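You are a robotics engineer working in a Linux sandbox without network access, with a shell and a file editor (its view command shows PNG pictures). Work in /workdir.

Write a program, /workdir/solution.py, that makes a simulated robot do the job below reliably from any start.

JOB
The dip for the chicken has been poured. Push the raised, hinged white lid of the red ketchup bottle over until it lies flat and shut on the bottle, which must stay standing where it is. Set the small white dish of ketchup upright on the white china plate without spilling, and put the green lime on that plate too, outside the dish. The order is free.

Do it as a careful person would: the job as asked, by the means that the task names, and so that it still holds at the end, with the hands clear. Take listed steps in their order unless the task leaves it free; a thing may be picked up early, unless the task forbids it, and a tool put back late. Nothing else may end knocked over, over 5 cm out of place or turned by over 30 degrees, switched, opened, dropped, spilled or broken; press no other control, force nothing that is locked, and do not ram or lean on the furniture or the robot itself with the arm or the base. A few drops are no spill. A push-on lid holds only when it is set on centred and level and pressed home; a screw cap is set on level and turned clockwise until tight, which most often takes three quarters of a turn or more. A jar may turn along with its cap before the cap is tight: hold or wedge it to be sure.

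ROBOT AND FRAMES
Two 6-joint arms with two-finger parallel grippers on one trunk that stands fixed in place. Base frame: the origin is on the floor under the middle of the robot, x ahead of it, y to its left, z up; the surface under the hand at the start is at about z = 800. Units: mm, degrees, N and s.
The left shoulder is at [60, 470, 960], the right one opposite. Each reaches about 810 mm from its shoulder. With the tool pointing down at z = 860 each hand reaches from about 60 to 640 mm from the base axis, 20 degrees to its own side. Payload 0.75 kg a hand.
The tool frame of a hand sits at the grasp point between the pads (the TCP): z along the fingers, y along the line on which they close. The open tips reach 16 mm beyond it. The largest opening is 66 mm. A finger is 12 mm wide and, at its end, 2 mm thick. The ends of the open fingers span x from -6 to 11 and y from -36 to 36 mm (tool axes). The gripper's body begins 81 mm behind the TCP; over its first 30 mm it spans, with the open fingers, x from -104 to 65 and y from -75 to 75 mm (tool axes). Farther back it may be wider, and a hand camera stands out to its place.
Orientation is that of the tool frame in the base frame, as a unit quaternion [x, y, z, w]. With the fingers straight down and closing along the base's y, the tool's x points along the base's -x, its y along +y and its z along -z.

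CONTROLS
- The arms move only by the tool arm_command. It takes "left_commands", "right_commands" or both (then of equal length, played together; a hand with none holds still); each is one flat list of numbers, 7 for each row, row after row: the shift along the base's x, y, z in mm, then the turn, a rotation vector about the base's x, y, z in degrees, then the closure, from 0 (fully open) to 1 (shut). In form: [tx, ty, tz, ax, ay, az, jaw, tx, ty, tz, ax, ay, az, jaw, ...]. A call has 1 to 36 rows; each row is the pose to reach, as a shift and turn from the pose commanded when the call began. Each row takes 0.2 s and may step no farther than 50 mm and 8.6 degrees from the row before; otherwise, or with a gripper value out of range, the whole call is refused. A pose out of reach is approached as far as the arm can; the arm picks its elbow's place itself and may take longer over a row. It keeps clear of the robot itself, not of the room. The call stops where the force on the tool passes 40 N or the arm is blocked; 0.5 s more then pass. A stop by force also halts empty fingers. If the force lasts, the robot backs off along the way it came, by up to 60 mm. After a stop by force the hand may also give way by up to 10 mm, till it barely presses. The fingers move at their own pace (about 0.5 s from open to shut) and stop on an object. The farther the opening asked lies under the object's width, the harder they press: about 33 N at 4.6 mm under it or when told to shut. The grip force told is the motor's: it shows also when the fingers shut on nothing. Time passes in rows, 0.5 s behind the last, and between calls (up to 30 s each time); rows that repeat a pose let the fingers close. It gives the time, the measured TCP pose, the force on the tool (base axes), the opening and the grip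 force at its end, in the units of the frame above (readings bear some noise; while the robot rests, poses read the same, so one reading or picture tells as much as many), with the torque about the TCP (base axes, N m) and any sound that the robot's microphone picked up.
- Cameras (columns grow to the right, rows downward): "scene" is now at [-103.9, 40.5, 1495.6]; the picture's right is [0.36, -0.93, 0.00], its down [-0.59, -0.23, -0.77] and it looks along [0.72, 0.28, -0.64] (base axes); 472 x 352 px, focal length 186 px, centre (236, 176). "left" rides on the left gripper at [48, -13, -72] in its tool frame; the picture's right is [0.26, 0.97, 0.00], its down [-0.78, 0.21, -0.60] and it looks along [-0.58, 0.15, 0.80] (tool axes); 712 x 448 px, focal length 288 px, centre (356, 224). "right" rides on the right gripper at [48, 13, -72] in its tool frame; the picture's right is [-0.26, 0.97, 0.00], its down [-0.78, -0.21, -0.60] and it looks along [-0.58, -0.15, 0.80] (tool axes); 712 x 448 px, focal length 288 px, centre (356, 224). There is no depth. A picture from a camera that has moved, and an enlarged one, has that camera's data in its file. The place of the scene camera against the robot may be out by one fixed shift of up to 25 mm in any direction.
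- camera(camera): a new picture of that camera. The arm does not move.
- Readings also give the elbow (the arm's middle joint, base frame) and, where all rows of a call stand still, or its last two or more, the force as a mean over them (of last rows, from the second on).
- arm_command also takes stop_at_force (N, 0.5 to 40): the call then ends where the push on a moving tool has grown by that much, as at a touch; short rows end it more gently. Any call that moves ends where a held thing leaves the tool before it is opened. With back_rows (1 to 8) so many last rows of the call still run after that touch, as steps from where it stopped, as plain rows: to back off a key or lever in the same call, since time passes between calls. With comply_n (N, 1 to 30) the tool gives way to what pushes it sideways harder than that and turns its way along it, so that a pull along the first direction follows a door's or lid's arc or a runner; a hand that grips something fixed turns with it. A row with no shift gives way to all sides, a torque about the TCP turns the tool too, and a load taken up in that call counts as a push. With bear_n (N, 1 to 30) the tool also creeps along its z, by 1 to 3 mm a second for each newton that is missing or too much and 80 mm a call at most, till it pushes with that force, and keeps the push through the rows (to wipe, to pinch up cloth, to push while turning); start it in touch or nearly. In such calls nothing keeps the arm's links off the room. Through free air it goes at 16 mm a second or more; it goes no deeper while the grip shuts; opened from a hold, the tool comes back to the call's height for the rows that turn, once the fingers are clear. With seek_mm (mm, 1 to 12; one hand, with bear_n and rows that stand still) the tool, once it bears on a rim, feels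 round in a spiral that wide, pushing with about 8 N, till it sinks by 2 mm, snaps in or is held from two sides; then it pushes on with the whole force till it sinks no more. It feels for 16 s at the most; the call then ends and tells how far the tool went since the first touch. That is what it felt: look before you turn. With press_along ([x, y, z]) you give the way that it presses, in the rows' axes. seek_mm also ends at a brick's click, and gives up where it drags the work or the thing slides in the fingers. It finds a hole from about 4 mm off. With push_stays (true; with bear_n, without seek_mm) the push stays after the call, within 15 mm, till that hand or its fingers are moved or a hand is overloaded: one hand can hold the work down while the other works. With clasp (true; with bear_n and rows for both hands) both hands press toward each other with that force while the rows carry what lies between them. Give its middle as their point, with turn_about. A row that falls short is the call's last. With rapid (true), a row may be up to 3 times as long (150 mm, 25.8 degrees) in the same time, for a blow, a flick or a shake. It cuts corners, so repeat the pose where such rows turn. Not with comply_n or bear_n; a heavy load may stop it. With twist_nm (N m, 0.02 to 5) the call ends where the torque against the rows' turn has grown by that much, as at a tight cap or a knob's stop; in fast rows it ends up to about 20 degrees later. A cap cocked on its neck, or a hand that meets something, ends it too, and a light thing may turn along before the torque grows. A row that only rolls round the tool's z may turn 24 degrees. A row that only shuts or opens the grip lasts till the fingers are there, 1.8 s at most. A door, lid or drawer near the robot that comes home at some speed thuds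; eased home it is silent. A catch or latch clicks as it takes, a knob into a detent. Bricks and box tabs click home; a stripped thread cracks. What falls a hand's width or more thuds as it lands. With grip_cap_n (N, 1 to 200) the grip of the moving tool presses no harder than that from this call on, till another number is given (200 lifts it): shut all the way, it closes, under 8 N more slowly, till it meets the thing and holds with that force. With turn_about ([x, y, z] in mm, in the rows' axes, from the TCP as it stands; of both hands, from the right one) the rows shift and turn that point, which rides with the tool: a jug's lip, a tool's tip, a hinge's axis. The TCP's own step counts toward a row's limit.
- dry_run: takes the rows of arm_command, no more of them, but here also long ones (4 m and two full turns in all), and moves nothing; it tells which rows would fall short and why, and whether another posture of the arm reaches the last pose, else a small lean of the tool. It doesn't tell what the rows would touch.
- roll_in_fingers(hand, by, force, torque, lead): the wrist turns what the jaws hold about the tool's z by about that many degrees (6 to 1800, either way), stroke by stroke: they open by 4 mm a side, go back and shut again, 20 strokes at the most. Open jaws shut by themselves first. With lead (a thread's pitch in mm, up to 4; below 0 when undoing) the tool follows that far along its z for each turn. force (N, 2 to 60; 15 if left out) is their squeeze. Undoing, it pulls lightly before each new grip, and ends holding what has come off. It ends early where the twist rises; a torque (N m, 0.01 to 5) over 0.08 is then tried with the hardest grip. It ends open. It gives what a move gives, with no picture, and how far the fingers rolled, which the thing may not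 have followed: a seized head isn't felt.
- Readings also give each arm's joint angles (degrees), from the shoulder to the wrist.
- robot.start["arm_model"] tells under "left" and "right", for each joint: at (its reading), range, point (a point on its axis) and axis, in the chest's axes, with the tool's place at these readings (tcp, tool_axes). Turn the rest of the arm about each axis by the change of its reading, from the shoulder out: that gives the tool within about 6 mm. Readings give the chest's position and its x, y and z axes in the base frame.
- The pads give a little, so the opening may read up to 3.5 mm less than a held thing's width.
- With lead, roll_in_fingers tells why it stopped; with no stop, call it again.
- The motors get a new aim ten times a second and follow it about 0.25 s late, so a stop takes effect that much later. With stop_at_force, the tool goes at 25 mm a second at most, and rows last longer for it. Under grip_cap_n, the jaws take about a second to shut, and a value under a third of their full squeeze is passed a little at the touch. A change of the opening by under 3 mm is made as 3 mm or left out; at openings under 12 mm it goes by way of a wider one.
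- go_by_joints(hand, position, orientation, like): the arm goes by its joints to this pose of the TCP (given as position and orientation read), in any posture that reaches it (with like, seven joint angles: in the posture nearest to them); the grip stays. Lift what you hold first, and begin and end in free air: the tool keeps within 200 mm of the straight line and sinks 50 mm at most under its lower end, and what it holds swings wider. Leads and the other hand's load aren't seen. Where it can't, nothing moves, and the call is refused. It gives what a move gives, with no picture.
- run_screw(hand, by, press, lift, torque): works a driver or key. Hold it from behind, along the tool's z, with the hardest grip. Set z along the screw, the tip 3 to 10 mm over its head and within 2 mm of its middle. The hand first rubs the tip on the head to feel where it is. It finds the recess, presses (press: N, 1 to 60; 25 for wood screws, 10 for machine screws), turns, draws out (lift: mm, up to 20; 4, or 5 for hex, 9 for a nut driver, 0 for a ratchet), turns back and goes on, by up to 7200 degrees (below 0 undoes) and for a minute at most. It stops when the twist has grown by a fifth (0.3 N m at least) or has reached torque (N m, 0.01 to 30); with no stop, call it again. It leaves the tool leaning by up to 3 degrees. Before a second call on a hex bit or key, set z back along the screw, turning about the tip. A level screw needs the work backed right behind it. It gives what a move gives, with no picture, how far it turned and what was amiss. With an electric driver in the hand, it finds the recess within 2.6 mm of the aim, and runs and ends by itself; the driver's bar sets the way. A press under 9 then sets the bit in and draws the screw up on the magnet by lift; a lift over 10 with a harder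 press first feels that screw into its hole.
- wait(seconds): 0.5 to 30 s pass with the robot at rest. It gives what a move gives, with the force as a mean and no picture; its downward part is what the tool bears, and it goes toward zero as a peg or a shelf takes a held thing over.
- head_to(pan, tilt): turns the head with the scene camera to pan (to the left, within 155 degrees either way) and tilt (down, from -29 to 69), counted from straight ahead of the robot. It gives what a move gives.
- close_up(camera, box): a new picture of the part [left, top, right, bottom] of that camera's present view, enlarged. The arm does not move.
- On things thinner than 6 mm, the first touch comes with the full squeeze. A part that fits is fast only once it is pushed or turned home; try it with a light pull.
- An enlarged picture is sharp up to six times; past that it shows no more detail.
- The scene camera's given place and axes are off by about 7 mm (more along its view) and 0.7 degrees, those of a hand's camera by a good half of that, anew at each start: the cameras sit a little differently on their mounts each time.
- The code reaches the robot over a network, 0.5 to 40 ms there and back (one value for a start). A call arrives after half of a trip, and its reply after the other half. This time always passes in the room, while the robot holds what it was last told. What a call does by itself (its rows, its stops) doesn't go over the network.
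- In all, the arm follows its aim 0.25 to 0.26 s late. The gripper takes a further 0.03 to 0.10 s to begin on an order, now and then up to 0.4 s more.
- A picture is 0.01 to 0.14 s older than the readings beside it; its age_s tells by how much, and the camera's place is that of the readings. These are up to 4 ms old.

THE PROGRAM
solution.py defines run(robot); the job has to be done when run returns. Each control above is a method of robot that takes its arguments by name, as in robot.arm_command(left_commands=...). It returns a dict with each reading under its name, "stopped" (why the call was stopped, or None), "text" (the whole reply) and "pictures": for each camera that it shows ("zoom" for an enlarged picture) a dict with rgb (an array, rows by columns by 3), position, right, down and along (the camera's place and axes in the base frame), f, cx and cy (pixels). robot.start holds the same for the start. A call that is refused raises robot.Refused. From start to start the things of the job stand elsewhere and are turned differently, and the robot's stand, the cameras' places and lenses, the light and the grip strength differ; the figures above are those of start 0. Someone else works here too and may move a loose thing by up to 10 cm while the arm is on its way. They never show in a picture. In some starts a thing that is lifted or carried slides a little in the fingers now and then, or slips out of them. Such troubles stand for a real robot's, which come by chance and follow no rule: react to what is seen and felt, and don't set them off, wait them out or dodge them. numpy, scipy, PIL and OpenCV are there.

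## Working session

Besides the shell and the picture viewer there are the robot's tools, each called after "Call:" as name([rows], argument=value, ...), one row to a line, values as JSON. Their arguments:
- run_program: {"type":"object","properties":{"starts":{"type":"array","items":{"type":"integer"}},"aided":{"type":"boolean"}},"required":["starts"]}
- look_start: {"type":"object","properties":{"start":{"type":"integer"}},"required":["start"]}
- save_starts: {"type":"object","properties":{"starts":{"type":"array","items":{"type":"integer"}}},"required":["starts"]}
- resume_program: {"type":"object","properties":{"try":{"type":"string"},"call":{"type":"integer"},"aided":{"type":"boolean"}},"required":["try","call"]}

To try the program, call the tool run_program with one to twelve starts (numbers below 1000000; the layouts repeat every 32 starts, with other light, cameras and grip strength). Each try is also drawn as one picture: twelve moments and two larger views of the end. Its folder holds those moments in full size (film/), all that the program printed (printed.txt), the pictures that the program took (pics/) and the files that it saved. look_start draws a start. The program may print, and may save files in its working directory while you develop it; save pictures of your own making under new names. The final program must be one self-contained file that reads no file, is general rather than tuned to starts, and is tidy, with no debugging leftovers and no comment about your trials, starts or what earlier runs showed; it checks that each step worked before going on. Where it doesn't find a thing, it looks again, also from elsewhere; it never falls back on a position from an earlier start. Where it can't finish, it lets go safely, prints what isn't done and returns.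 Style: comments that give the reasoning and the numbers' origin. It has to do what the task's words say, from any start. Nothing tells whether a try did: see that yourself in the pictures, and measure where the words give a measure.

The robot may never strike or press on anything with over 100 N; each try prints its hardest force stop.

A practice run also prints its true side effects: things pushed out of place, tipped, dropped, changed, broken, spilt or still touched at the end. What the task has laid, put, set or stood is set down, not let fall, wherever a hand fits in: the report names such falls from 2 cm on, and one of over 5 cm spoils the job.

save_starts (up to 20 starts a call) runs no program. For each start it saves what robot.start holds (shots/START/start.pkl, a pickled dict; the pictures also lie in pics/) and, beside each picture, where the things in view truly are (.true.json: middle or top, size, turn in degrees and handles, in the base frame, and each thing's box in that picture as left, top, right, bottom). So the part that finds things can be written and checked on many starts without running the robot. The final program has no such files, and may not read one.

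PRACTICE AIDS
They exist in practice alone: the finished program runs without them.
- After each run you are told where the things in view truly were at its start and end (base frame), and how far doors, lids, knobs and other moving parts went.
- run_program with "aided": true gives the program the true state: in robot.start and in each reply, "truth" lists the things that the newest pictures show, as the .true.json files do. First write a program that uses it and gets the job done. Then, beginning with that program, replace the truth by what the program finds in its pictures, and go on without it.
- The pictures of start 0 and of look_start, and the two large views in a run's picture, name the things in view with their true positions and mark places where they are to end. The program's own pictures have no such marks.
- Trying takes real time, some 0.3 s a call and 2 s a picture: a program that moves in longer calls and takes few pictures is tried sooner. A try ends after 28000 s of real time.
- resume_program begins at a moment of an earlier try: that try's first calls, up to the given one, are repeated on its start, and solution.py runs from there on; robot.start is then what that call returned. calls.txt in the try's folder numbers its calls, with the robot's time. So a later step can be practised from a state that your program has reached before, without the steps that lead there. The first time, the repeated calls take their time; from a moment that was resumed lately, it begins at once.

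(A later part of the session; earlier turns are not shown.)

```bash
cd /workdir; sed -n 1,380p dev/p3.py
```

```text
# ------------------------------------------------------------------ the job

# The plate's well is about 130 mm across and the dish and the lime take 140 at
# the height of the dish's rim, so they go on opposite sides of the middle.
DISH_OFF_MIDDLE = 26.0
LIME_FROM_DISH = 72.0
RADIUS = {"plate": 95.0, "dish": 43.0, "lime": 29.0}
LOW_CARRY = 36.0                  # clears the plate's rim (24 mm), and a slip falls little
HIGH_CARRY = 64.0                 # clears a lime or a garlic bulb too
RETREAT = 50.0                    # takes the fingertips above the dish's rim and the lime
LIME_GRIP = 16.0                  # N: ample for a 70 g fruit, and no bruise
HELD_WIDTH = {"dish": 0.7, "lime": 33.0}    # fingers narrower than this have lost the thing


class Job:
    def __init__(self, robot):
        self.robot = robot
        self.arm = None
        self.mount = np.zeros(3)        # the hand camera's shift on its mount
        self.scene_shift = np.zeros(3)  # from the head camera's places to the hand's
        self.at = {}                    # where each thing was last seen
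        self.clutter = np.zeros((0, 3))
        self.wall = 600.0               # the left wall's y, kept cautious until it is seen
        self.hinge, self.lid_angle = None, 110.0
        self.lime_heading = 0.0
        self.dish_up = UP
        self.dish_on_plate = None       # the dish's offset from the plate's middle
        self.grasp_axes = None
        self.held = None                # what the hand holds, where in the tool's axes,
        self.in_tool = None             # and where it was taken from
        self.taken_from = None
        self.done = set()

    # ---- looking

    def survey(self, *things):
        """Find the things with the head camera, turning the head until all have shown."""
        missing = list(things)
        for pan, tilt in ((15, 50), (35, 55), (-5, 42), (20, 68)):
            self.robot.head_to(pan=pan, tilt=tilt)
            view = View(self.robot.camera(camera="scene")["pictures"]["scene"])
            view.origin += self.scene_shift
            for thing in tuple(missing):
                place, score = spot(view, thing, np.array([380.0, 200.0, COUNTER]), 480)
                log("survey", thing, place, round(score, 2))  # dev
                if score > 0.55:
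                    self.at[thing] = place
                    missing.remove(thing)
            if not len(self.clutter):
                self.map_clutter(view)
            if not missing:
                return
        raise Setback("could not find the " + " and the ".join(missing))

    def map_clutter(self, view):
        """Note all that stands out from the dark counter, and the wall on the left."""
        places = grid([450.0, 350.0, COUNTER + 15], 450)
        bright = cv2.medianBlur(view.sample(view.bright, view.pixel(places)), 5)
        ahead = abs(places[:, 0, 0] - 450) < 170
        stands_out = bright > 1.6 * np.percentile(bright[ahead], 35) + 12
        walled = (stands_out[ahead].mean(0) > 0.8) & (places[0, :, 1] > self.arm.shoulder[1])
        if walled.any():
            self.wall = places[0, walled.argmax(), 1]
        self.clutter = places[::2, ::2][stands_out[::2, ::2]]
        for thing in RADIUS.keys() & self.at.keys():
            self.clutter = self.clutter[flat(self.clutter - self.at[thing]) > RADIUS[thing] + 16]
        log("wall", self.wall, "clutter", len(self.clutter))  # dev

    def in_the_way(self, *others):
        """The clutter, with the outlines of these things added."""
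        outlines = [self.at[thing] + circle(RADIUS[thing], 0, 36) for thing in others if thing in self.at]
        return np.concatenate([self.clutter] + outlines)

    def look(self, box=None):
        """A picture of the hand camera, or a close-up, placed as truly as is known."""
        arm = self.arm
        if box is None:
            picture = self.robot.camera(camera=arm.name)["pictures"][arm.name]
        else:
            picture = self.robot.close_up(camera=arm.name, box=box)["pictures"]["zoom"]
        view = View(picture)
        view.origin = arm.p + arm.level @ (view.origin + arm.read_axes @ self.mount - arm.p)
        view.axes = arm.level @ view.axes
        for side in (-1, 1):
            view.hide(arm.p + finger(side, arm.width) @ arm.axes.T)
        PICS.append(dict(pic=picture, origin=view.origin.copy(), axes=view.axes.copy(), p=arm.p, R=arm.axes, w=arm.width, fits=[], truth=LAST.get("truth"))); view.note = PICS[-1]["fits"]; truth(LAST)  # dev
        return view

    def best_fit(self, view, thing, model, extras, spread, least, **options):
        """Fit the thing where it was last seen; failing that, round about and where its colours are.

        extras are first guesses for the model's numbers after the place, and
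        least is the number of outline points that must lie on edges.
        """
        known = self.at["bottle" if thing == "cap" else thing]

        def fits_from(places):
            return [fit(view, model, np.r_[place, extra], spread, **options)
                    for place in places for extra in extras]

        def merit(result):
            return result.on_edges - (result.in_view - result.on_edges)

        results = fits_from([known])
        best = max(results, key=merit)
        if best.on_edges < max(least, 0.8 * best.in_view):
            round_about = known + circle(20, 0, 6) @ view.axes.T
            results += fits_from([best.x[:3], spot(view, thing, known, 150)[0], *round_about])
        # The size gives the distance, so a wrong thing comes out at a wrong height.
        good = [result for result in results
                if merit(result) >= 0 and result.on_edges >= least and abs(result.x[2] - known[2]) < 35]
        best = max(good or results, key=merit); log(f"see {thing} #{len(PICS) - 1}", *best, "searched" * (len(results) > len(extras)), "FAILED" * (not good)); view.note.append((thing, best.x))  # dev
        return max(good, key=merit).x if good else None

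    def relevel(self, view, x):
        """What stands flat but looks tilted shows the tilt of the hand's readings."""
        back, arm = tipped(x).T, self.arm
        arm.level = back @ arm.level
        view.origin, view.axes = arm.p + back @ (view.origin - arm.p), back @ view.axes
        log("level", rotvec(arm.level))  # dev
        return arm.p + back @ (x[:3] - arm.p)

    def see_plate(self, view, whole=True):
        # Past a held thing only short arcs of the rim show: its height and tilt are then kept as known.
        spread, least = ([30, 30, 30, 5, 5], 25) if whole else ([30, 30, 3, 0.3, 0.3], 6)
        x = self.best_fit(view, "plate", plate_model(view), [(0, 0)], spread, least, capture=25.0)
        if x is None or flat(x[3:]) > 9:
            return False
        self.at["plate"] = self.relevel(view, x) if whole else x[:3]
        return True

    def see_dish(self, view, level=False):
        # The hand keeps it level, and against the plate its outline says little about its tilt.
        tilt = 1.5 if self.held else 5
        x = self.best_fit(view, "dish", dish_model(view), [(0, 0)], [30, 30, 30, tilt, tilt], 30)
        if x is None:
            return False
        level = level and flat(x[3:]) < 6
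        self.at["dish"] = self.relevel(view, x) if level else x[:3]
        self.dish_up = UP if level else tipped(x) @ UP
        return True

    def see_lime(self, view):
        # A lime is only roughly an ellipsoid, hence the wider tolerance.
        headings = [(self.lime_heading + a,) for a in (0, 60, 120)]
        x = self.best_fit(view, "lime", lime_model(view), headings, [30, 30, 30, 60], 22, tolerance=2.5)
        if x is None:
            return False
        self.at["lime"], self.lime_heading = x[:3], x[3]
        return True

    def see_cap(self, view, angles=(0, 30, 70, 110, 145), play=20.0):
        """angles are first guesses for the lid, and play says how loosely they hold."""
        guesses = [(0, 0, self.hinge or 0.0, angle) for angle in angles]
        if self.hinge is None:
            guesses += [(0, 0, a, 110) for a in range(30, 360, 30)]
        spread = [30, 30, 30, 4, 4, 8, play]
        x = self.best_fit(view, "cap", cap_model(view), guesses, spread, 36, capture=13.0)
        if x is None:
            return False
        self.at["bottle"], self.lid_angle = x[:3], x[6]
        if self.lid_angle > 45:     # a lid that lies nearly flat hardly shows its hinge or the tilt
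            pivot = HINGE[2] * UP
            self.at["bottle"] = self.relevel(view, np.r_[x[:3] + pivot, x[3:5]]) - pivot
        if self.lid_angle > 45 or self.hinge is None:
            self.hinge = x[5]
        return True

    def find(self, thing, vantage, see):
        """Go to look at a thing until it is seen where it was expected; gives that view."""
        lost = thing not in self.at
        for _ in range(4):
            if lost:
                self.stand_clear()
                self.survey(thing)
            expected = self.at[thing]
            self.travel(*vantage())
            view = self.look()
            lost = not see(view)
            if not lost and flat(self.at[thing] - expected) < 25:
                return view
        raise Setback("could not get a good look at the " + thing)

    # ---- choosing poses

    def room(self, p, axes):
        """The hand's distance from the bottle and the wall."""
        points = p + hand_points(self.arm.width) @ axes.T
        if "bottle" not in self.at:
            return self.wall - points[:, 1].max()
        height = points[:, 2] - self.at["bottle"][2]
        # The body is 82 mm wide; a raised lid stands out by 47 mm and up to 240.
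        radius, top = (47, 240) if self.lid_angle > 20 else (np.where(height < 170, 43, 25), 212)
        gap = np.hypot(np.maximum(flat(points - self.at["bottle"]) - radius, 0), np.maximum(height - top, 0))
        return min(gap.min(), self.wall - points[:, 1].max())

    def awkwardness(self, pose, touching):
        """Small for a pose with room round the hand and joints far from their ends."""
        q = self.arm.joints_for(*pose)
        room = np.inf if touching else self.room(*pose)
        if q is None or room < 10:
            return np.inf
        return ((q[5] / 110) ** 2 + (q[3] / 60) ** 2 + (max(35 - q[4], 0) / 15) ** 2
                + (max(abs(q[2] - 100) - 50, 0) / 9) ** 2 + (max(50 - room, 0) / 15) ** 2)

    def choose(self, options, what, touching=False):
        """Of (poses, extra cost) pairs, the poses that suit the arm best.

        touching says that they are meant to touch the bottle.
        """
        costs = [max(self.awkwardness(pose, touching) for pose in poses) + extra for poses, extra in options]
        if not np.isfinite(min(costs)):
            raise Setback("the arm cannot reach to " + what)
        log("choose", what, int(np.argmin(costs)), round(min(costs), 2))  # dev
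        return options[int(np.argmin(costs))][0]

    def raised(self, p, axes, height):
        """Joints for a pose lifted to this height, and drawn in if the arm is too short for that."""
        for inward in (0, 15, 30, 50):
            lifted = np.r_[p[:2], max(p[2], height)] - inward * heading(self.arm.towards(p))
            q = self.arm.joints_for(lifted, axes)
            if q is not None:
                return q
        return None

    def travel(self, p, axes):
        """Take the empty hand to a pose: up, across by the joints while it opens, and down."""
        arm = self.arm
        if self.held:
            raise Setback("the hand still holds the " + self.held)
        least = min(35, self.room(arm.p, arm.axes) - 3, self.room(p, axes) - 3)
        for height in COUNTER + np.array([105, 135, 170, 210, 250, 290, 325, 360]):
            start, end = self.raised(arm.p, arm.axes, height), self.raised(p, axes, height)
            if start is None or end is None:
                continue
            count = 2 + int(abs(end - start).max() / 4)
            across = [(e, arm.level @ a) for e, a in map(arm.pose_of, np.linspace(start, end, count))]
            if all(self.room(*pose) > least and pose[0][2] > COUNTER + 95 for pose in across):
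                if across[0][0][2] > arm.p[2] + 5:
                    arm.move(across[0])     # the fingers open only once they are clear
                arm.opening = 66.0
                arm.move(*across[1:], (p, axes), step=35.0)
                return
        raise Setback("no clear way for the hand")

    def stand_clear(self):
        """Lift the hand to the left, out of the head camera's view of the counter."""
        p = np.array([300.0, 400.0, COUNTER + 300])
        self.travel(p, lean(self.arm.towards(p)))

    # ---- getting ready

    def take_arms(self):
        right = Arm(self.robot, "right")
        if right.p[1] > -400:       # it may start above the bottle
            right.move((np.array([280.0, -470.0, max(right.p[2], 1150.0)]), right.axes), step=35.0)
        self.arm = Arm(self.robot, "left")

    def over_plate(self):
        """From here the whole plate shows, behind the fingertips."""
        towards = self.arm.towards(self.at["plate"])
        leans = [(lean(towards + a, tilt), tilt / 10) for a in (0, -30, 30) for tilt in (0, 12, 24)]
        return self.choose([([(self.at["plate"] + 15 * UP - axes @ [-52, 17, 150], axes)], extra)
                            for axes, extra in leans], "the plate")[0]

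    def calibrate(self):
        """Find the hand camera's true place from the fingertips, seen against the plate."""
        arm = self.arm
        for opening in (44.0, 32.0, 38.0):
            self.find("plate", self.over_plate, self.see_plate)
            # The line of sight through the tips is to meet the plate's middle.
            p, axes = self.over_plate()
            arm.opening = opening
            arm.move((p + axes @ [18, 0, 22], axes))
            tips = np.concatenate([finger(side, arm.width)[:4] for side in (-1, 1)])
            window = np.concatenate([tips + [x, y, 0] for x in (-11, 11) for y in (-9, 9)])
            view = self.look(self.look().box(arm.p + window @ arm.axes.T))
            shift = mount_shift(view, arm.p, arm.axes, arm.width)
            if shift is not None:
                self.mount += shift
                self.see_plate(self.look())
                return
        raise Setback("the fingertips do not show against the plate")

    # ---- the lid

    def cap_vantage(self, distance):
        """Look down at the cap from its side, which shows the lid's angle and has the counter behind it.

        The camera looks 37 degrees off the fingers; the cap is put 20 degrees
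        above the picture's middle, clear of them and of the picture's edge.
        """
        top = self.at["bottle"] + LID_TOP * UP
        options = []
        for aside, down in product((20, 10, 0), (42, 38, 34, 30, 26)):
            towards = self.arm.towards(top) - aside
            axes = lean(towards - 8, 90 - down - 37 + 20)
            camera = top - distance * lean(towards, 90 - down)[:, 2]
            options.append(([(camera - axes @ CAMERA, axes)], (42 - down) / 5 + (20 - aside) / 15))
        return self.choose(options, "look at the cap")[0]

    def find_cap(self):
        """From afar the first time; that look also tells how far the head camera's places are out."""
        from_scene = self.at.get("bottle") if self.hinge is None else None
        self.find("bottle", lambda: self.cap_vantage(205 if self.hinge is None else 172), self.see_cap)
        if from_scene is not None and flat(self.at["bottle"] - from_scene) < 40:
            self.scene_shift = (self.at["bottle"] - from_scene) * [1, 1, 0]
            for thing in {"dish", "lime"} & self.at.keys():
                self.at[thing] = self.at[thing] + self.scene_shift
            self.clutter += self.scene_shift

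    def check_cap(self, within, angles, play):
        """Measure the cap afresh; it should be about where it was."""
        expected = self.at["bottle"]
        if not self.see_cap(self.look(), angles, play) or flat(self.at["bottle"] - expected) > within:
            raise Setback("the cap is not where it was")

    def on_lid(self, angle, radius, gap=0.0):
        """A point off the top of the lid when it is open by this angle, so far from the hinge."""
        point = HINGE + turn([0, 1, 0], angle) @ [-radius, 0, LID_TOP - HINGE[2] + gap]
        return self.at["bottle"] + turn(UP, self.hinge) @ point

    def swinging(self, axes):
        """Poses above the lid, astride it, close behind it and along its arc.

        They are for the far finger's lower inner corner.  The arc widens from 29
        to 36 mm (the lid ends at 41): the finger has good leverage there, and as
        it slides outward its friction helps the lid over.
        """
        arc = [self.on_lid(angle, 37 - angle / 14) for angle in np.linspace(self.lid_angle, 12, 11)]
        back = heading(self.hinge)
        astride, behind = arc[0] + 26 * back, arc[0] + 14 * back + 3 * UP
        above = np.r_[astride[:2], self.at["bottle"][2] + 288]
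        corner = axes @ [-5, 33 * np.sign(axes[:, 1] @ back), 16]
        return [(point - corner, axes) for point in [above, astride, behind] + arc]

    def swing_lid(self):
        """Straddle the lid with the open fingers pointing along its hinge, and swing it onto its catch.

        The flat inside of one finger then pushes square to the lid.  A finger
        that slanted across it could jam on its edge, and about half a newton
        up there tips the bottle.  The camera rides on top, to look down on the cap.
        """
        arm = self.arm
        options = [(self.swinging(lean(self.hinge - side * (90 - skew), tilt) @ turn(UP, 180)),
                    (skew / 7) ** 2 + ((tilt - 70) / 8) ** 2)
                   for side, skew, tilt in product((1, -1), (0, 7, 14), (62, 68, 74))]
        above, axes = self.choose(options, "swing the lid", touching=True)[0]
        self.travel(above, axes)
        # With the wrist held out sideways the readings are off anew, by up to 25 mm.
        self.check_cap(35, [self.lid_angle], play=0.3)
        # The joints' play and friction shift the hand as they turn round, so the last
        # look comes after they have begun to move the way of the swing.
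        above, astride, behind = self.swinging(axes)[:3]
        arm.move(above, astride, step=10.0)
        arm.move(behind, step=5.0)
        self.check_cap(15, [self.lid_angle], play=2.0)
        if "truth" in self.robot.start:  # dev
            for k in (slice(3, 6), slice(6, 10), slice(10, 12), slice(12, 14)):  # dev
                arm.move(*self.swinging(arm.axes)[k], step=5.0, free=False); self.look()  # dev
        else:  # dev
            arm.move(*self.swinging(arm.axes)[3:], step=5.0, free=False)
        self.lid_angle = 12.0
        arm.move((arm.p + 45 * UP, arm.axes), step=12.0)

    def pressing(self, gap, tilt):
        """The shut fingers' lower corner 33 mm from the hinge: good leverage, yet over the bottle's foot.

        They lean straight away from the shoulder, where the wrist is stiffest.
        """
        tip = self.on_lid(0, 33, gap)
        axes = lean(self.arm.towards(tip), tilt)
        return tip - axes @ [5, 0, 16], axes

    def hover_over_lid(self):
        """Measure the cap from right above it, where the hand's errors cancel; gives the fingers' tilt."""
        arm = self.arm
        poses = self.choose([([self.pressing(gap, tilt) for gap in (34, 16)], tilt / 15)
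                             for tilt in range(38, 60, 3)], "press the lid", touching=True)
```

```bash
cd /workdir; sed -n '381,$p' dev/p3.py
```

```text
        arm.opening = 0.0
        arm.move(*poses, step=12.0)
        self.check_cap(18, [0, 12], play=20)
        return np.degrees(np.arccos(-poses[1][1][2, 2]))

    def press_lid(self, tilt):
        """The catch's force is unknown: press a little harder each time, till it clicks."""
        arm = self.arm
        arm.move(self.pressing(6, tilt), self.pressing(-3, tilt), step=3.0, free=False)
        rest, touch = arm.aim, arm.p
        for force in (2, 4, 6, 8, 10, 13, 16, 19, 22):
            if "click" in arm.heard or np.linalg.norm(arm.p - touch) > 9:   # or the bottle gives way
                break
            arm.press(rest, force)
        arm.send(np.linspace(arm.aim, rest, 4)[1:])

    def lid_is_shut(self):
        """In the pictures a shut lid measures about -1.5 degrees, and one resting on its catch 3 to 5."""
        return self.lid_angle < (2.5 if "click" in self.arm.heard else 0.5)

    def shut_lid(self):
        arm = self.arm
        self.find_cap()
        if self.lid_angle > 20:
            arm.heard = ""
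            from_aside = self.at["bottle"], arm.level
            self.swing_lid()
            self.at["bottle"], arm.level = from_aside
            self.find_cap()
            if self.lid_angle > 20:
                raise Setback("the lid has not swung over")
        tilt = self.hover_over_lid()
        if not self.lid_is_shut():
            arm.heard = ""
            self.press_lid(tilt)
            self.hover_over_lid()
        if not self.lid_is_shut():
            raise Setback("the lid is still open")
        self.done.add("lid")
        arm.move((arm.p + 25 * UP, arm.axes))

    # ---- picking up

    def dish_poses(self, axes):
        """To look from, to start in from, and to pinch the wall.  axes lean like the wall."""
        out, tilt = heading(bearing(-axes[:, 2])), uprighting(self.dish_up).T
        pinch = PINCH[0] * out + PINCH[1] * UP - 16 * axes[:, 2]
        return [(self.at["dish"] + tilt @ p, tilt @ axes)
                for p in (110 * UP + 20 * out, pinch - 30 * axes[:, 2], pinch)]

    def dish_vantage(self):
        """The dish is wider than the gripper opens, so it is taken by the wall, on a free side."""
        things = self.in_the_way("lime", "plate")
        self.dish_up = UP
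        options = []
        for out in range(0, 360, 15):
            gap = flat(things - self.at["dish"] - 62 * heading(out)).min()
            for roll in (90, -90):
                axes = lean(out + 180, WALL_SLOPE) @ turn(UP, roll)
                options.append((self.dish_poses(axes), (max(45 - gap, 0) / 10) ** 2))
        p, self.grasp_axes = self.choose(options, "the dish")[0]
        return p, self.grasp_axes

    def pick_dish(self):
        arm = self.arm
        self.find("dish", self.dish_vantage, lambda view: self.see_dish(view, level=True))
        arm.opening = 24.0
        arm.move(self.dish_poses(self.grasp_axes)[1], step=15.0)
        # Stopping short once lets the last millimetres be measured and made without turning round.
        for short in (6.0, 0.0):
            expected = self.at["dish"]
            if not self.see_dish(self.look(), level=True) or flat(self.at["dish"] - expected) > 9:
                raise Setback("the dish is not where it was")
            p, axes = self.dish_poses(self.grasp_axes)[2]
            arm.move((p - short * axes[:, 2], axes), step=8.0)
        self.take("dish", force=200)

    def lime_poses(self, axes):
        """To look from, to start in from, and to grip.

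        The tips end 10 mm under the lime's middle: deep enough to hold, and
        above the plate's slope when they open again.
        """
        grip = self.at["lime"] + (LIME_HEIGHT / 2 - 10) * UP - 16 * axes[:, 2]
        return [(grip - back * axes[:, 2], axes) for back in (90, 48, 0)]

    def lime_vantage(self):
        """The fingers close across the lime's short axis, leaning only if the reach needs it."""
        options = [(self.lime_poses(lean(self.lime_heading + end + skew, tilt)),
                    (tilt / 12) ** 2 + (skew / 8) ** 2)
                   for end in (0, 180) for skew in (0, -15, 15) for tilt in (0, 12, -12, 24, -24)]
        p, self.grasp_axes = self.choose(options, "the lime")[0]
        return p, self.grasp_axes

    def pick_lime(self):
        arm = self.arm
        self.find("lime", self.lime_vantage, self.see_lime)
        self.travel(*self.lime_vantage())
        arm.move(self.lime_poses(self.grasp_axes)[1], step=15.0)
        expected = self.at["lime"]
        if not self.see_lime(self.look()) or flat(self.at["lime"] - expected) > 15:
            raise Setback("the lime is not where it was")
        p, axes = self.lime_poses(self.grasp_axes)[2]
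        arm.move((p - 36 * axes[:, 2], axes), (p, axes), step=8.0)
        self.take("lime", force=LIME_GRIP)

    def take(self, thing, force):
        """Grip the thing between the fingers and lift it a little."""
        arm = self.arm
        arm.grip(0.0, rows=6, grip_cap_n=force)
        if arm.width < HELD_WIDTH[thing]:
            raise Setback("the fingers missed the " + thing)
        self.held, self.taken_from = thing, self.at[thing]
        self.in_tool = arm.axes.T @ (self.at[thing] - arm.p)
        arm.move((arm.p + 14 * UP, arm.axes), step=5.0)

    # ---- carrying and setting down

    def check_hold(self):
        """A thing that has left the fingers will be sought on the counter below them."""
        arm, thing = self.arm, self.held
        self.at[thing] = arm.p + arm.axes @ self.in_tool
        if arm.width < HELD_WIDTH[thing]:
            self.at[thing][2], self.held = self.taken_from[2], None
            raise Setback("the %s has slipped out of the fingers" % thing)

    def in_hand(self):
        """Look how the held thing sits now, for it may have slid.

        Gives the view, and a function for the hand's pose that has the thing
        level at a place, swung about the vertical by some degrees.
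        """
        self.check_hold()
        arm, thing, view = self.arm, self.held, self.look()
        axes = arm.axes
        if thing == "dish":
            if self.see_dish(view):
                axes = uprighting(self.dish_up) @ axes
            view.hide(self.at[thing] + DISH)
        else:
            self.lime_heading = bearing(axes[:, 0])
            self.see_lime(view)
            view.hide(self.at[thing] + LIME_HEIGHT / 2 * UP + LIME)
        self.in_tool = arm.axes.T @ (self.at[thing] - arm.p)
        offset = axes @ self.in_tool
        log(thing, "in hand", self.in_tool, "up", self.dish_up * 57.3)  # dev
        return view, lambda place, swing=0.0: (place - turn(UP, swing) @ offset, turn(UP, swing) @ axes)

    def carry(self, goal, swings):
        """Carry the held thing to above the goal, turning only about the vertical.

        It stays low, unless something stands close to the straight way.
        """
        arm, thing = self.arm, self.held
        pose_at = self.in_hand()[1]
        start = self.at[thing]
        others = self.in_the_way("lime" if thing == "dish" else "dish")
        gaps = np.array([flat(others - place) for place in np.linspace(start, goal, 20)])
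        passed = gaps.min(0) < np.minimum(RADIUS[thing] + 40, np.minimum(gaps[0], gaps[-1]) - 3)
        height = self.at["plate"][2] + (HIGH_CARRY if passed.any() else LOW_CARRY)
        lifted, above = np.r_[start[:2], height], np.r_[goal[:2], height]
        log("carry height", height - self.at["plate"][2])  # dev
        options = []
        for swing, extra in swings:
            way = [pose_at(lifted + s * (above - lifted), s * swing) for s in np.linspace(0, 1, 7)]
            p, axes = pose_at(goal, swing)
            options.append((way + [(p, axes), (p - RETREAT * axes[:, 2], axes)], extra))
        way = self.choose(options, "carry the " + thing)[:-2]
        arm.move(way[0], step=8.0)
        arm.move(*way[1:], step=14.0)

    def let_go(self):
        """Open the fingers by only 8 mm a side, so that they touch nothing, and draw them out."""
        arm = self.arm
        self.check_hold()
        arm.grip(min(arm.width + 16, 66.0))
        self.held = None
        arm.move((arm.p - RETREAT * arm.axes[:, 2], arm.axes), step=8.0)

    def goal(self, thing):
        """The dish goes to the plate's far side, square to the bottle, and the lime across from it."""
        plate, dish = self.at["plate"], self.dish_on_plate
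        if thing == "dish" or dish is None:
            side = heading(bearing(self.at.get("bottle", plate - [0, 1, 0]) - plate) + 90)
            dish = DISH_OFF_MIDDLE * side * np.sign(side[0])
        if thing == "dish":
            return plate + dish + PLATE_FLOOR * UP
        # The lime's outer end lies on the slope, which lifts it by 3 mm.
        return plate + dish - LIME_FROM_DISH * heading(bearing(dish)) + (PLATE_FLOOR + 3) * UP

    def place(self):
        arm, thing = self.arm, self.held
        if thing == "dish":
            swings = [(a, (a / 60) ** 2) for a in range(-150, 151, 15)]
        else:
            # One end points at the dish, so that neither finger comes between the two.
            along = (bearing(self.goal(thing) - self.at["plate"]) - bearing(arm.axes[:, 0]) + 90) % 180 - 90
            swings = [(along + a + skew, (skew / 8) ** 2) for a in (0, -180, 180) for skew in (0, -15, 15)]
        self.carry(self.goal(thing), swings)
        # The last aim lies a little under the plate's floor, so that the thing is sure to stand.
        for gap in (18.0, -2.5):
            view, pose_at = self.in_hand()
            expected = self.at["plate"]
            seen = self.see_plate(view, whole=False)
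            if not seen:
                self.survey("plate")
            if not seen or flat(self.at["plate"] - expected) > 15:
                raise Setback("the plate is not where it was")
            arm.move(pose_at(self.goal(thing) + gap * UP), step=4.0, free=gap > 0)
        self.see_plate(self.in_hand()[0], False)  # dev
        self.let_go()

    def put_back(self):
        """Return what the hand still holds to where it stood."""
        if self.held:
            self.carry(self.taken_from, [(a, (a / 60) ** 2) for a in range(-150, 151, 15)])
            self.arm.move(self.in_hand()[1](self.taken_from - 2.5 * UP), step=4.0, free=False)
            self.let_go()

    # ---- checking

    def check_plate(self):
        """Look at the plate, and note which things are on it as they should be."""
        view = self.find("plate", self.over_plate, self.see_plate)
        plate = self.at["plate"]
        self.done -= {"dish", "lime"}
        self.dish_on_plate = None
        near = [thing for thing in self.at if flat(self.at[thing] - plate) < 150]
        if "dish" in near and self.see_dish(view):
            log("dish on plate", self.at["dish"] - plate, self.dish_up * 57.3)  # dev
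            if flat(self.at["dish"] - plate) < 45 and flat(self.dish_up) < np.sin(np.radians(10)):
                self.dish_on_plate = (self.at["dish"] - plate) * [1, 1, 0]
                self.done.add("dish")
        if "lime" in near and self.see_lime(view):
            lime = self.at["lime"]
            log("lime on plate", lime - plate, flat(lime - self.at["dish"]))  # dev
            in_dish = "dish" in near and flat(lime - self.at["dish"]) < 55
            if flat(lime - plate) < 75 and not in_dish:
                self.done.add("lime")

    def serve(self, thing):
        if "plate" not in self.at:
            self.find("plate", self.over_plate, self.see_plate)
        if not self.held:
            self.pick_dish() if thing == "dish" else self.pick_lime()
        self.place()
        self.check_plate()
        if thing not in self.done:
            raise Setback("the %s is not well on the plate" % thing)

    def attempt(self, step, *arguments, tries=6):
        for _ in range(tries):
            try:
                step(*arguments)
                return True
            except (Setback, self.robot.Refused) as trouble:
                print("%s: %s" % (step.__name__, trouble))
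                log("SETBACK", step.__name__, trouble)  # dev
        return False


TASKS = {"lid": "the bottle's lid is not shut", "dish": "the dish is not on the plate",
         "lime": "the lime is not on the plate"}


def run(robot):
    job = Job(robot)
    if job.attempt(job.take_arms, tries=2):
        job.attempt(job.survey, "plate", "dish", "lime", "bottle", tries=1)
        job.attempt(job.calibrate, tries=2)
        job.attempt(job.shut_lid, tries=4)
        # Twice round, in case setting one thing down has pushed the other.
        for thing in ("dish", "lime") * 2:
            if thing not in job.done and not job.held and not job.attempt(job.serve, thing):
                job.attempt(job.put_back, tries=3)
        job.attempt(job.stand_clear, tries=2)
    for task, complaint in TASKS.items():
        if task not in job.done:
            print("Not done: " + complaint)
_run = run  # dev
class Spy:  # dev
    def __init__(self, robot): self.r = robot  # dev
    def __getattr__(self, name):  # dev
        f = getattr(self.r, name)  # dev
        if name in ("start", "Refused"): return f  # dev
        def g(**k):  # dev
            out = f(**k); LAST.clear(); LAST.update(out); return out  # dev
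        return g  # dev
def run(robot):  # dev
    try: _run(Spy(robot))  # dev
    finally: pickle.dump(dict(pics=PICS, data=DATA), open("log.pkl", "wb"))  # dev
```

```bash
cd /workdir; ls runs | tail -20; cat sum.py; cat dev/t.py; cat dev/pics.py; cat dev/top.py; sed -n '/choose the dish/,$p' runs/019_start41/log.txt | cut -c1-200 | head -120
```

```text
017_start19
017_start27
017_start3
017_start4
017_start5
017_start8
018_start32
018_start36
018_start38
018_start39
018_start40
018_start59
019_start39
019_start41
019_start43
019_start46
019_start47
019_start48
019_start49
019_start50
import sys,glob,re
# sum.py RUNPREFIX [pattern]: short summary of each try
pat=sys.argv[2] if len(sys.argv)>2 else r'SETBACK|!!|press \d|on plate|grip|TRUE|mount'
for d in sorted(glob.glob(f'/workdir/runs/{sys.argv[1]}*')):
    print('==',d.split('/')[-1])
    for l in open(d+'/log.txt'):
        if re.search(pat,l): print(re.sub(r' +',' ',re.sub(r' q \[.*','',l.rstrip()))[:170])
import os,sys,glob,json
os.chdir('/tmp'); exec(open('/workdir/solution.py').read()); os.chdir('/workdir/dev')
from PIL import Image
def loadpic(f):
    p=json.load(open(f[:-4]+'.json')); p={k:np.array(v) for k,v in p.items()}; p['rgb']=np.array(Image.open(f).convert('RGB')); return p
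MODELS=dict(plate=plate_model,dish=dish_model,lime=lime_model,cap=cap_model)
def hview(e):
    v=View(e['pic']); v.origin,v.axes=e['origin'].copy(),e['axes'].copy(); v.rgb=e['pic']['rgb'].copy(); v.note=[]
    for s in(-1,1): v.hide(e['p']+finger(s,e['w'])@e['R'].T)
    return v
def draw(v,thing,x,col=(0,255,255)):
    im=v.rgb
    for sh,P,keep in MODELS[thing](v)(x):
        Q=P[support(v,P).argmax(0)]
        for u in v.pixel(Q[keep(Q)]):
            u=np.round(u).astype(int)
            if 0<=u[0]<im.shape[1]-1 and 0<=u[1]<im.shape[0]-1: im[u[1]:u[1]+2,u[0]:u[0]+2]=col
    return im
def sheet(ims,n,sc=1,f='/tmp/m.png'):
    ims=[cv2.resize(i,None,fx=sc,fy=sc,interpolation=cv2.INTER_AREA if sc<1 else cv2.INTER_NEAREST) for i in ims]
    while len(ims)%n: ims.append(ims[0]*0)
    Image.fromarray(np.vstack([np.hstack(ims[i:i+n]) for i in range(0,len(ims),n)])).save(f)
from t import *
ims=[]
for a in sys.argv[3:]:
    r,ii=a.split(':'); D=pickle.load(open(glob.glob(f'../runs/{r}/log.pkl')[0],'rb'))
    for i in map(int,ii.split(',')):
        e=D['pics'][i]; v=hview(e)
        for th,x in e['fits']: draw(v,th,x)
        cv2.putText(v.rgb,f'#{i}',(5,25),0,.9,(255,255,0),2); ims.append(v.rgb)
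sheet(ims,int(sys.argv[1]),float(sys.argv[2]))
from t import *
ims=[]
for a in sys.argv[1:]:
    r,ii=a.split(':'); D=pickle.load(open(glob.glob(f'../runs/{r}/log.pkl')[0],'rb'))
    for i in map(int,ii.split(',')):
        e=D['pics'][i]; v=hview(e); th,x=e['fits'][-1]; draw(v,th,x)
        c=v.pixel(x[:3]+([10,0,205] if th=='cap' else [0,0,20])).astype(int); h=95
        ims.append(np.pad(v.rgb,((300,300),(300,300),(0,0)))[c[1]+300-h:c[1]+300+h,c[0]+300-h:c[0]+300+h].copy())
sheet(ims,4,2)
choose the dish 15 0.08
  t=77.7 to [320.5 382.7 910. ] err [ 0.4  1.4 -1.8] [-0.1  0.   0.4] F [ 2.6 -1.   8. ] w 65.5 q [ 13 -12 135  10  51  22] [-1  1  1  1 -1 -1]
      TRUE  plate [284, 164, 812] y-104 t0
see dish #14 [327.7 354.3 800.4  -2.5   2.2] 144 144  
level [-2.  -0.4 -0. ]
  t=79.3 to [319.6 404.8 864.2] err [-1.6 -0.8 -0.4] [ 0.2  0.1 -0. ] F [ 3.  -0.9  7.4] w 23.8 q [  6  -6 139  16  44  10] [-1  1  1  1 -1 -1]
see dish #15 [330.  357.1 800.   -0.4   0.3] 92 102  
level [-1.6 -0.7 -0. ]
  t=80.8 to [319.6 397.8 841.1] err [-0.6 -0.7 -0.2] [-0.1 -0.2 -0.3] F [3.2 1.3 6.5] w 23.8 q [  7  -1 140  19  38   7] [ 1  1  1  1 -1 -1]
see dish #16 [330.3 356.8 799.7  -0.6   0.1] 84 103  
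level [-1.  -0.8 -0.1]
  t=81.8 to [320.  396.  834.9] err [ 0.7 -0.4  0.8] [ 0.1 -0.4  0.1] F [ 2.9 -1.2  7. ] w 23.8 q [  7   0 140  20  37   6] [-1  1  0  1 -1 -1]
grip 0.0 -> 2.0 33.1
      TRUE p dish [332, 356, 815] y69 t0
  t=84.8 to [320.4 395.8 849.2] err [-1.6  0.8 -2.8] [0.4 0.7 0.2] F [  0.3  -0.9 -13. ] w 2.0 q [  7  -2 139  19  40   8] [ 0 -1 -1 -1  1  1]
      TRUE p dish [330, 357, 826] y69 t2
see dish #17 [329.9 356.5 807.9   0.1   0.1] 70 81  
dish in hand [ -0.2 -31.3  47.3] up [ 0.1 -0.1 57.3]
carry height 36.0
choose carry the dish 9 0.2
  t=86.5 to [318.8 396.7 875.4] err [-1.1  0.1 -1.7] [0.1 0.1 0.1] F [ -1.4   0.7 -12.9] w 2.0 q [  7  -7 138  17  46  11] [ 0 -1 -1 -1  1  1]
   !! ['stopped in row 13 (left hand): the held thing left the tool; the commanded pose is now the measured one'] stopped in row 13 (left hand): the held thing left the tool; the commanded pose is now
SETBACK serve the arm was stopped: stopped in row 13 (left hand): the held thing left the tool; the commanded pose is now the measured one
SETBACK serve the dish has slipped out of the fingers
choose the dish 28 0.11
  t=92.1 to [312.  271.7 905. ] err [-0.9  0.3  2.2] [-0.  -0.  -0.2] F [-1.5 -0.1 -9.9] w 0.0 q [ 32  -3 125  14  53  29] [ 0 -1 -1 -1  1  1]
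  t=96.2 to [297.6 220.7 909.3] err [-0.3  0.1 -0.3] [-0.1  0.1 -0.1] F [-7.  12.  -1.8] w 65.9 q [ 54   4 116 -16  60   2] [ 1  1 -1 -1  1 -1]
      TRUE bottle [350, -15, 898] y-90 t0 | lime [233, 375, 823] y-173 t0 | p dish [330, 285, 819] y55 t12
see dish #18 [335.6 282.4 811.7 -10.2   4.5] 53 91 searched 
choose the dish 11 0.1
  t=100.8 to [340.8 301.8 921.7] err [ 0.9 -0.3  2. ] [ 0.1 -0.4 -0.2] F [13.5 -7.  -3.6] w 65.9 q [ 23   0 119  15  62   1] [-1 -1  1  1  1 -1]
see dish #19 [333.  286.5 801.8  -9.5   2.2] 96 144 searched 
  t=103.2 to [347.5 342.2 857.6] err [-1.9  0.1 -1.1] [0.2 0.3 0.2] F [ 2.6 -1.1  7.1] w 23.8 q [ 10   8 127  29  53 -24] [-1  1  1  1 -1 -1]
see dish #20 [327.7 285.3 801.7  -6.    3.4] 44 95 searched FAILED
SETBACK serve the dish is not where it was
choose the dish 11 0.1
  t=105.0 to [345.6 342.3 905. ] err [ 0.8  1.3 -0.7] [ 0.2 -0.1  0.4] F [ -1.1  -0.8 -10.5] w 23.8 q [ 10   1 123  26  61 -18] [ 0 -1 -1 -1  1  1]
  t=106.9 to [338.2 305.8 911.8] err [-0.6 -0.5  1.4] [-0.2  0.1  0.3] F [ 0.9  1.8 -7.4] w 65.5 q [ 22   0 121  16  60   0] [ 1 -1 -1 -1 -1  1]
see dish #21 [332.2 285.7 801.9  -9.7   2.6] 97 144 searched 
  t=109.1 to [347.2 341.6 857.4] err [ 0.4  1.2 -1.1] [-0.3 -0.1  0.1] F [ 2.1 -1.6  7. ] w 23.8 q [  9   8 126  30  53 -25] [-1  1  1  1 -1 -1]
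see dish #22 [326.9 284.4 800.6  -6.9   4.5] 46 93 searched FAILED
SETBACK serve the dish is not where it was
choose the dish 11 0.1
  t=110.9 to [347.6 342.8 905. ] err [-0.3 -0.1 -0.4] [ 0.   0.1 -0. ] F [ -1.6  -0.8 -10.3] w 23.8 q [  9   2 123  27  62 -20] [ 0 -1 -1 -1  1  1]
  t=112.8 to [337.4 305.  911.9] err [-0.3  0.4  0.7] [-0.1 -0.1  0. ] F [ 1.8  1.2 -7.7] w 65.5 q [ 22   0 121  16  59   0] [ 1 -1 -1 -1 -1  1]
see dish #23 [334.  287.4 798.4  -5.2  -0.8] 84 144 searched 
level [ 4.3 -0.  -0.1]
  t=115.0 to [344.7 343.6 861.9] err [ 0.  -0.5 -1.3] [0.  0.1 0. ] F [ 3.2 -1.3  4.9] w 24.6 q [ 13   5 128  24  50 -18] [-1  1  1  1 -1 -1]
see dish #24 [328.5 290.8 795.   -1.    2. ] 52 92 searched 
level [ 5.3 -2.  -0. ]
  t=116.9 to [341.6 332.2 834.9] err [-0.5 -0.9  0.4] [ 0.2 -0.1 -0.1] F [1.8 0.6 6.4] w 24.6 q [ 14   9 128  27  46 -21] [ 1  1  1  1 -1 -1]
see dish #25 [329.3 287.8 795.8  -1.    2.1] 54 99 searched 
level [ 6.3 -4.1  0.1]
  t=118.3 to [341.1 327.4 830.1] err [ 1.2 -0.4  0.5] [-0.1 -0.1  0.2] F [-13.4   1.8   2.6] w 24.6 q [ 14  12 127  29  48 -22] [-1  1 -1  1  1 -1]
grip 0.0 -> 3.1 32.8
      TRUE  plate [283, 165, 815] y-106 t2 | p dish [333, 284, 819] y60 t11
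  t=121.5 to [343.4 326.7 845.2] err [-0.9  1.2 -2.3] [0.3 0.3 0.2] F [ -2.2  -0.5 -12.5] w 2.7 q [ 14  10 126  28  50 -20] [ 0 -1 -1 -1  1  1]
      TRUE  plate [282, 165, 812] y-106 t0 | p dish [332, 285, 829] y61 t9
see dish #26 [332.5 285.8 798.6   0.6   2.8] 28 87 searched FAILED
dish in hand [  2.5 -29.9  45.4] up [ 0.   0.  57.3]
carry height 36.0
choose carry the dish 10 0.25
  t=123.6 to [342.5 327.9 873.7] err [-1.3  0.2 -0.5] [-0.  -0.1 -0.2] F [ -1.7  -1.6 -11.3] w 2.7 q [ 14   5 125  26  56 -17] [ 0 -1 -1 -1  1  1]
   !! ['stopped in row 3 (left hand): the held thing left the tool; the commanded pose is now the measured one'] stopped in row 3 (left hand): the held thing left the tool; the commanded pose is now t
SETBACK serve the arm was stopped: stopped in row 3 (left hand): the held thing left the tool; the commanded pose is now the measured one
SETBACK serve the dish has slipped out of the fingers
choose the lime 0 0.13
  t=127.2 to [337.1 300.8 905. ] err [-0.4  0.   0.7] [-0.1 -0.1  0.2] F [-1.4 -1.2 -9.9] w 0.0 q [ 18   2 121  25  61  -8] [ 0 -1 -1 -1  1  1]
  t=129.7 to [223.7 384.4 919. ] err [-1.   1.1  1.5] [0.1 0.2 0.2] F [11.9 -4.9  0. ] w 65.9 q [ 20 -26 143   8  65  16] [ 1 -1  1 -1  1  1]
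      TRUE p dish [338, 310, 815] y65 t0
see lime #27 [241.1 392.  801.2 182.5] 72 72  
choose the lime 15 0.04
  t=131.0 to [241.1 392.  920.2] err [ 0.8 -0.4  0.4] [-0.1 -0.2  0. ] F [-11.1   1.8  -2.4] w 65.9 q [ 16 -23 141   8  64  15] [-1  1 -1  0 -1 -1]
  t=132.3 to [241.1 392.  878.2] err [-0.4  0.6  0.5] [-0.1  0.1  0.1] F [1.8 0.3 8.8] w 65.9 q [ 16 -17 146   9  54  13] [ 0  1  1  1 -1 -1]
see lime #28 [237.1 386.2 798.3 362. ] 72 72  
  t=134.8 to [237.1 386.2 827.3] err [-0.5  0.2 -0.2] [-0.1  0.3  0.2] F [0.9 0.6 8.5] w 65.9 q [ 18  -7 150  12  40  11] [ 1  1  1  1 -1 -1]
grip 0.0 -> 44.5 14.5
      TRUE lime [229, 384, 824] y-174 t13
  t=138.6 to [236.3 386.1 840.3] err [ 0.7 -1.  -0.5] [-0.  -0.   0.2] F [ -0.6  -1.9 -13.4] w 44.5 q [ 18 -10 149  11  44  12] [ 0 -1 -1 -1  1  1]
      TRUE ip lid [350, -15, 1000] ang -0.0 | lime [230, 382, 838] y-174 t13
see lime #29 [ 231.7  384.9  814.  -179.1] 56 56  
lime in hand [ 5.1  0.1 25.9] up [ 0.   0.  57.3]
carry height 64.0
choose carry the lime 0 0.44
  t=140.9 to [237.  385.1 890.8] err [-0.2  0.1  0.3] [-0.  -0.   0.1] F [  0.8  -0.5 -11.9] w 44.5 q [ 18 -19 144   9  57  16] [ 0 -1 -1 -1  1  1]
  t=145.4 to [250.2 146.5 890.8] err [ 1.   0.3 -0.1] [ 0.1 -0.2 -0.2] F [-9.1 13.  -2.3] w 44.1 q [ 56  10 112   9  56  71] [ 1  1 -1 -1  1  1]
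      TRUE lime [242, 141, 891] y-159 t8
see lime #30 [ 246.7  145.4  865.  -164.2] 53 57  
lime in hand [ 4.6  0.3 25.7] up [ 0.   0.  57.3]
see plate #30 [293.8 179.  801.9   0.    0. ] 18 47 searched FAILED
survey plate [266. 161. 800.] 0.75
SETBACK serve the plate is not where it was
      TRUE lime [243, 141, 891] y-159 t8
see lime #31 [ 247.1  145.3  865.5 -163.9] 53 56  
lime in hand [ 4.3  0.1 25.3] up [ 0.   0.  57.3]
carry height 36.0
choose carry the lime 0 0.55
  t=148.6 to [251.2 146.8 861.2] err [-0.4  0.7 -0.9] [-0.1 -0.2 -0.1] F [ 2.2 -1.7  5.8] w 43.7 q [ 56  13 114   9  50  70] [ 0  1  1  1 -1 -1]
  t=150.5 to [228.7 142.5 861.2] err [-1.5  0.8 -0.6] [-0.1  0.   0.5] F [  8.7 -12.8  -4.4] w 43.7 q [ 59  11 116   9  49  80] [ 1 -1  1  0 -1  1]
      TRUE bottle [350, -15, 898] y-90 t0 | lime [219, 136, 861] y-152 t7
see lime #32 [ 222.1  142.8  833.6 -143.1] 46 56  
lime in hand [ 4.6  1.9 27.1] up [ 0.   0.  57.3]
see plate #32 [329.  210.2 799.1   0.   -0. ] 12 12 searched 
SETBACK serve the plate is not where it was
see lime #33 [ 222.1  142.6  833.9 -146.2] 46 56  
lime in hand [ 4.8  1.7 26.7] up [ 0.   0.  57.3]
carry height 36.0
choose carry the lime 0 0.55
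  t=152.0 to [227.2 143.3 861.8] err [-0.3  0.1 -1.2] [ 0.  -0.1  0.1] F [ 6.7 -7.8 -8. ] w 43.7 q [ 59  11 116   9  49  80] [ 0 -1  0  0  0  0]
  t=155.1 to [288.4 203.6 861.8] err [0.2 0.2 0. ] [-0.1 -0.1  0.3] F [  9.2 -10.1  -4.7] w 43.7 q [ 45  10 119  10  50  46] [-1 -1  1  1  1 -1]
      TRUE lime [280, 200, 862] y-172 t11
see lime #34 [ 283.7  203.5  836.4 -176.1] 54 55  
lime in hand [ 4.8  0.5 25.5] up [ 0.   0.  57.3]
see plate #34 [299.4 186.  794.    0.   -0.1] 11 24 searched FAILED
survey plate [275. 164. 800.] 0.79
SETBACK serve the plate is not where it was
see lime #35 [ 283.6  203.7  836.5 -176.3] 54 55  
lime in hand [ 4.9  0.7 25.3] up [ 0.   0.  57.3]
carry height 36.0
choose carry the lime 0 0.5
```

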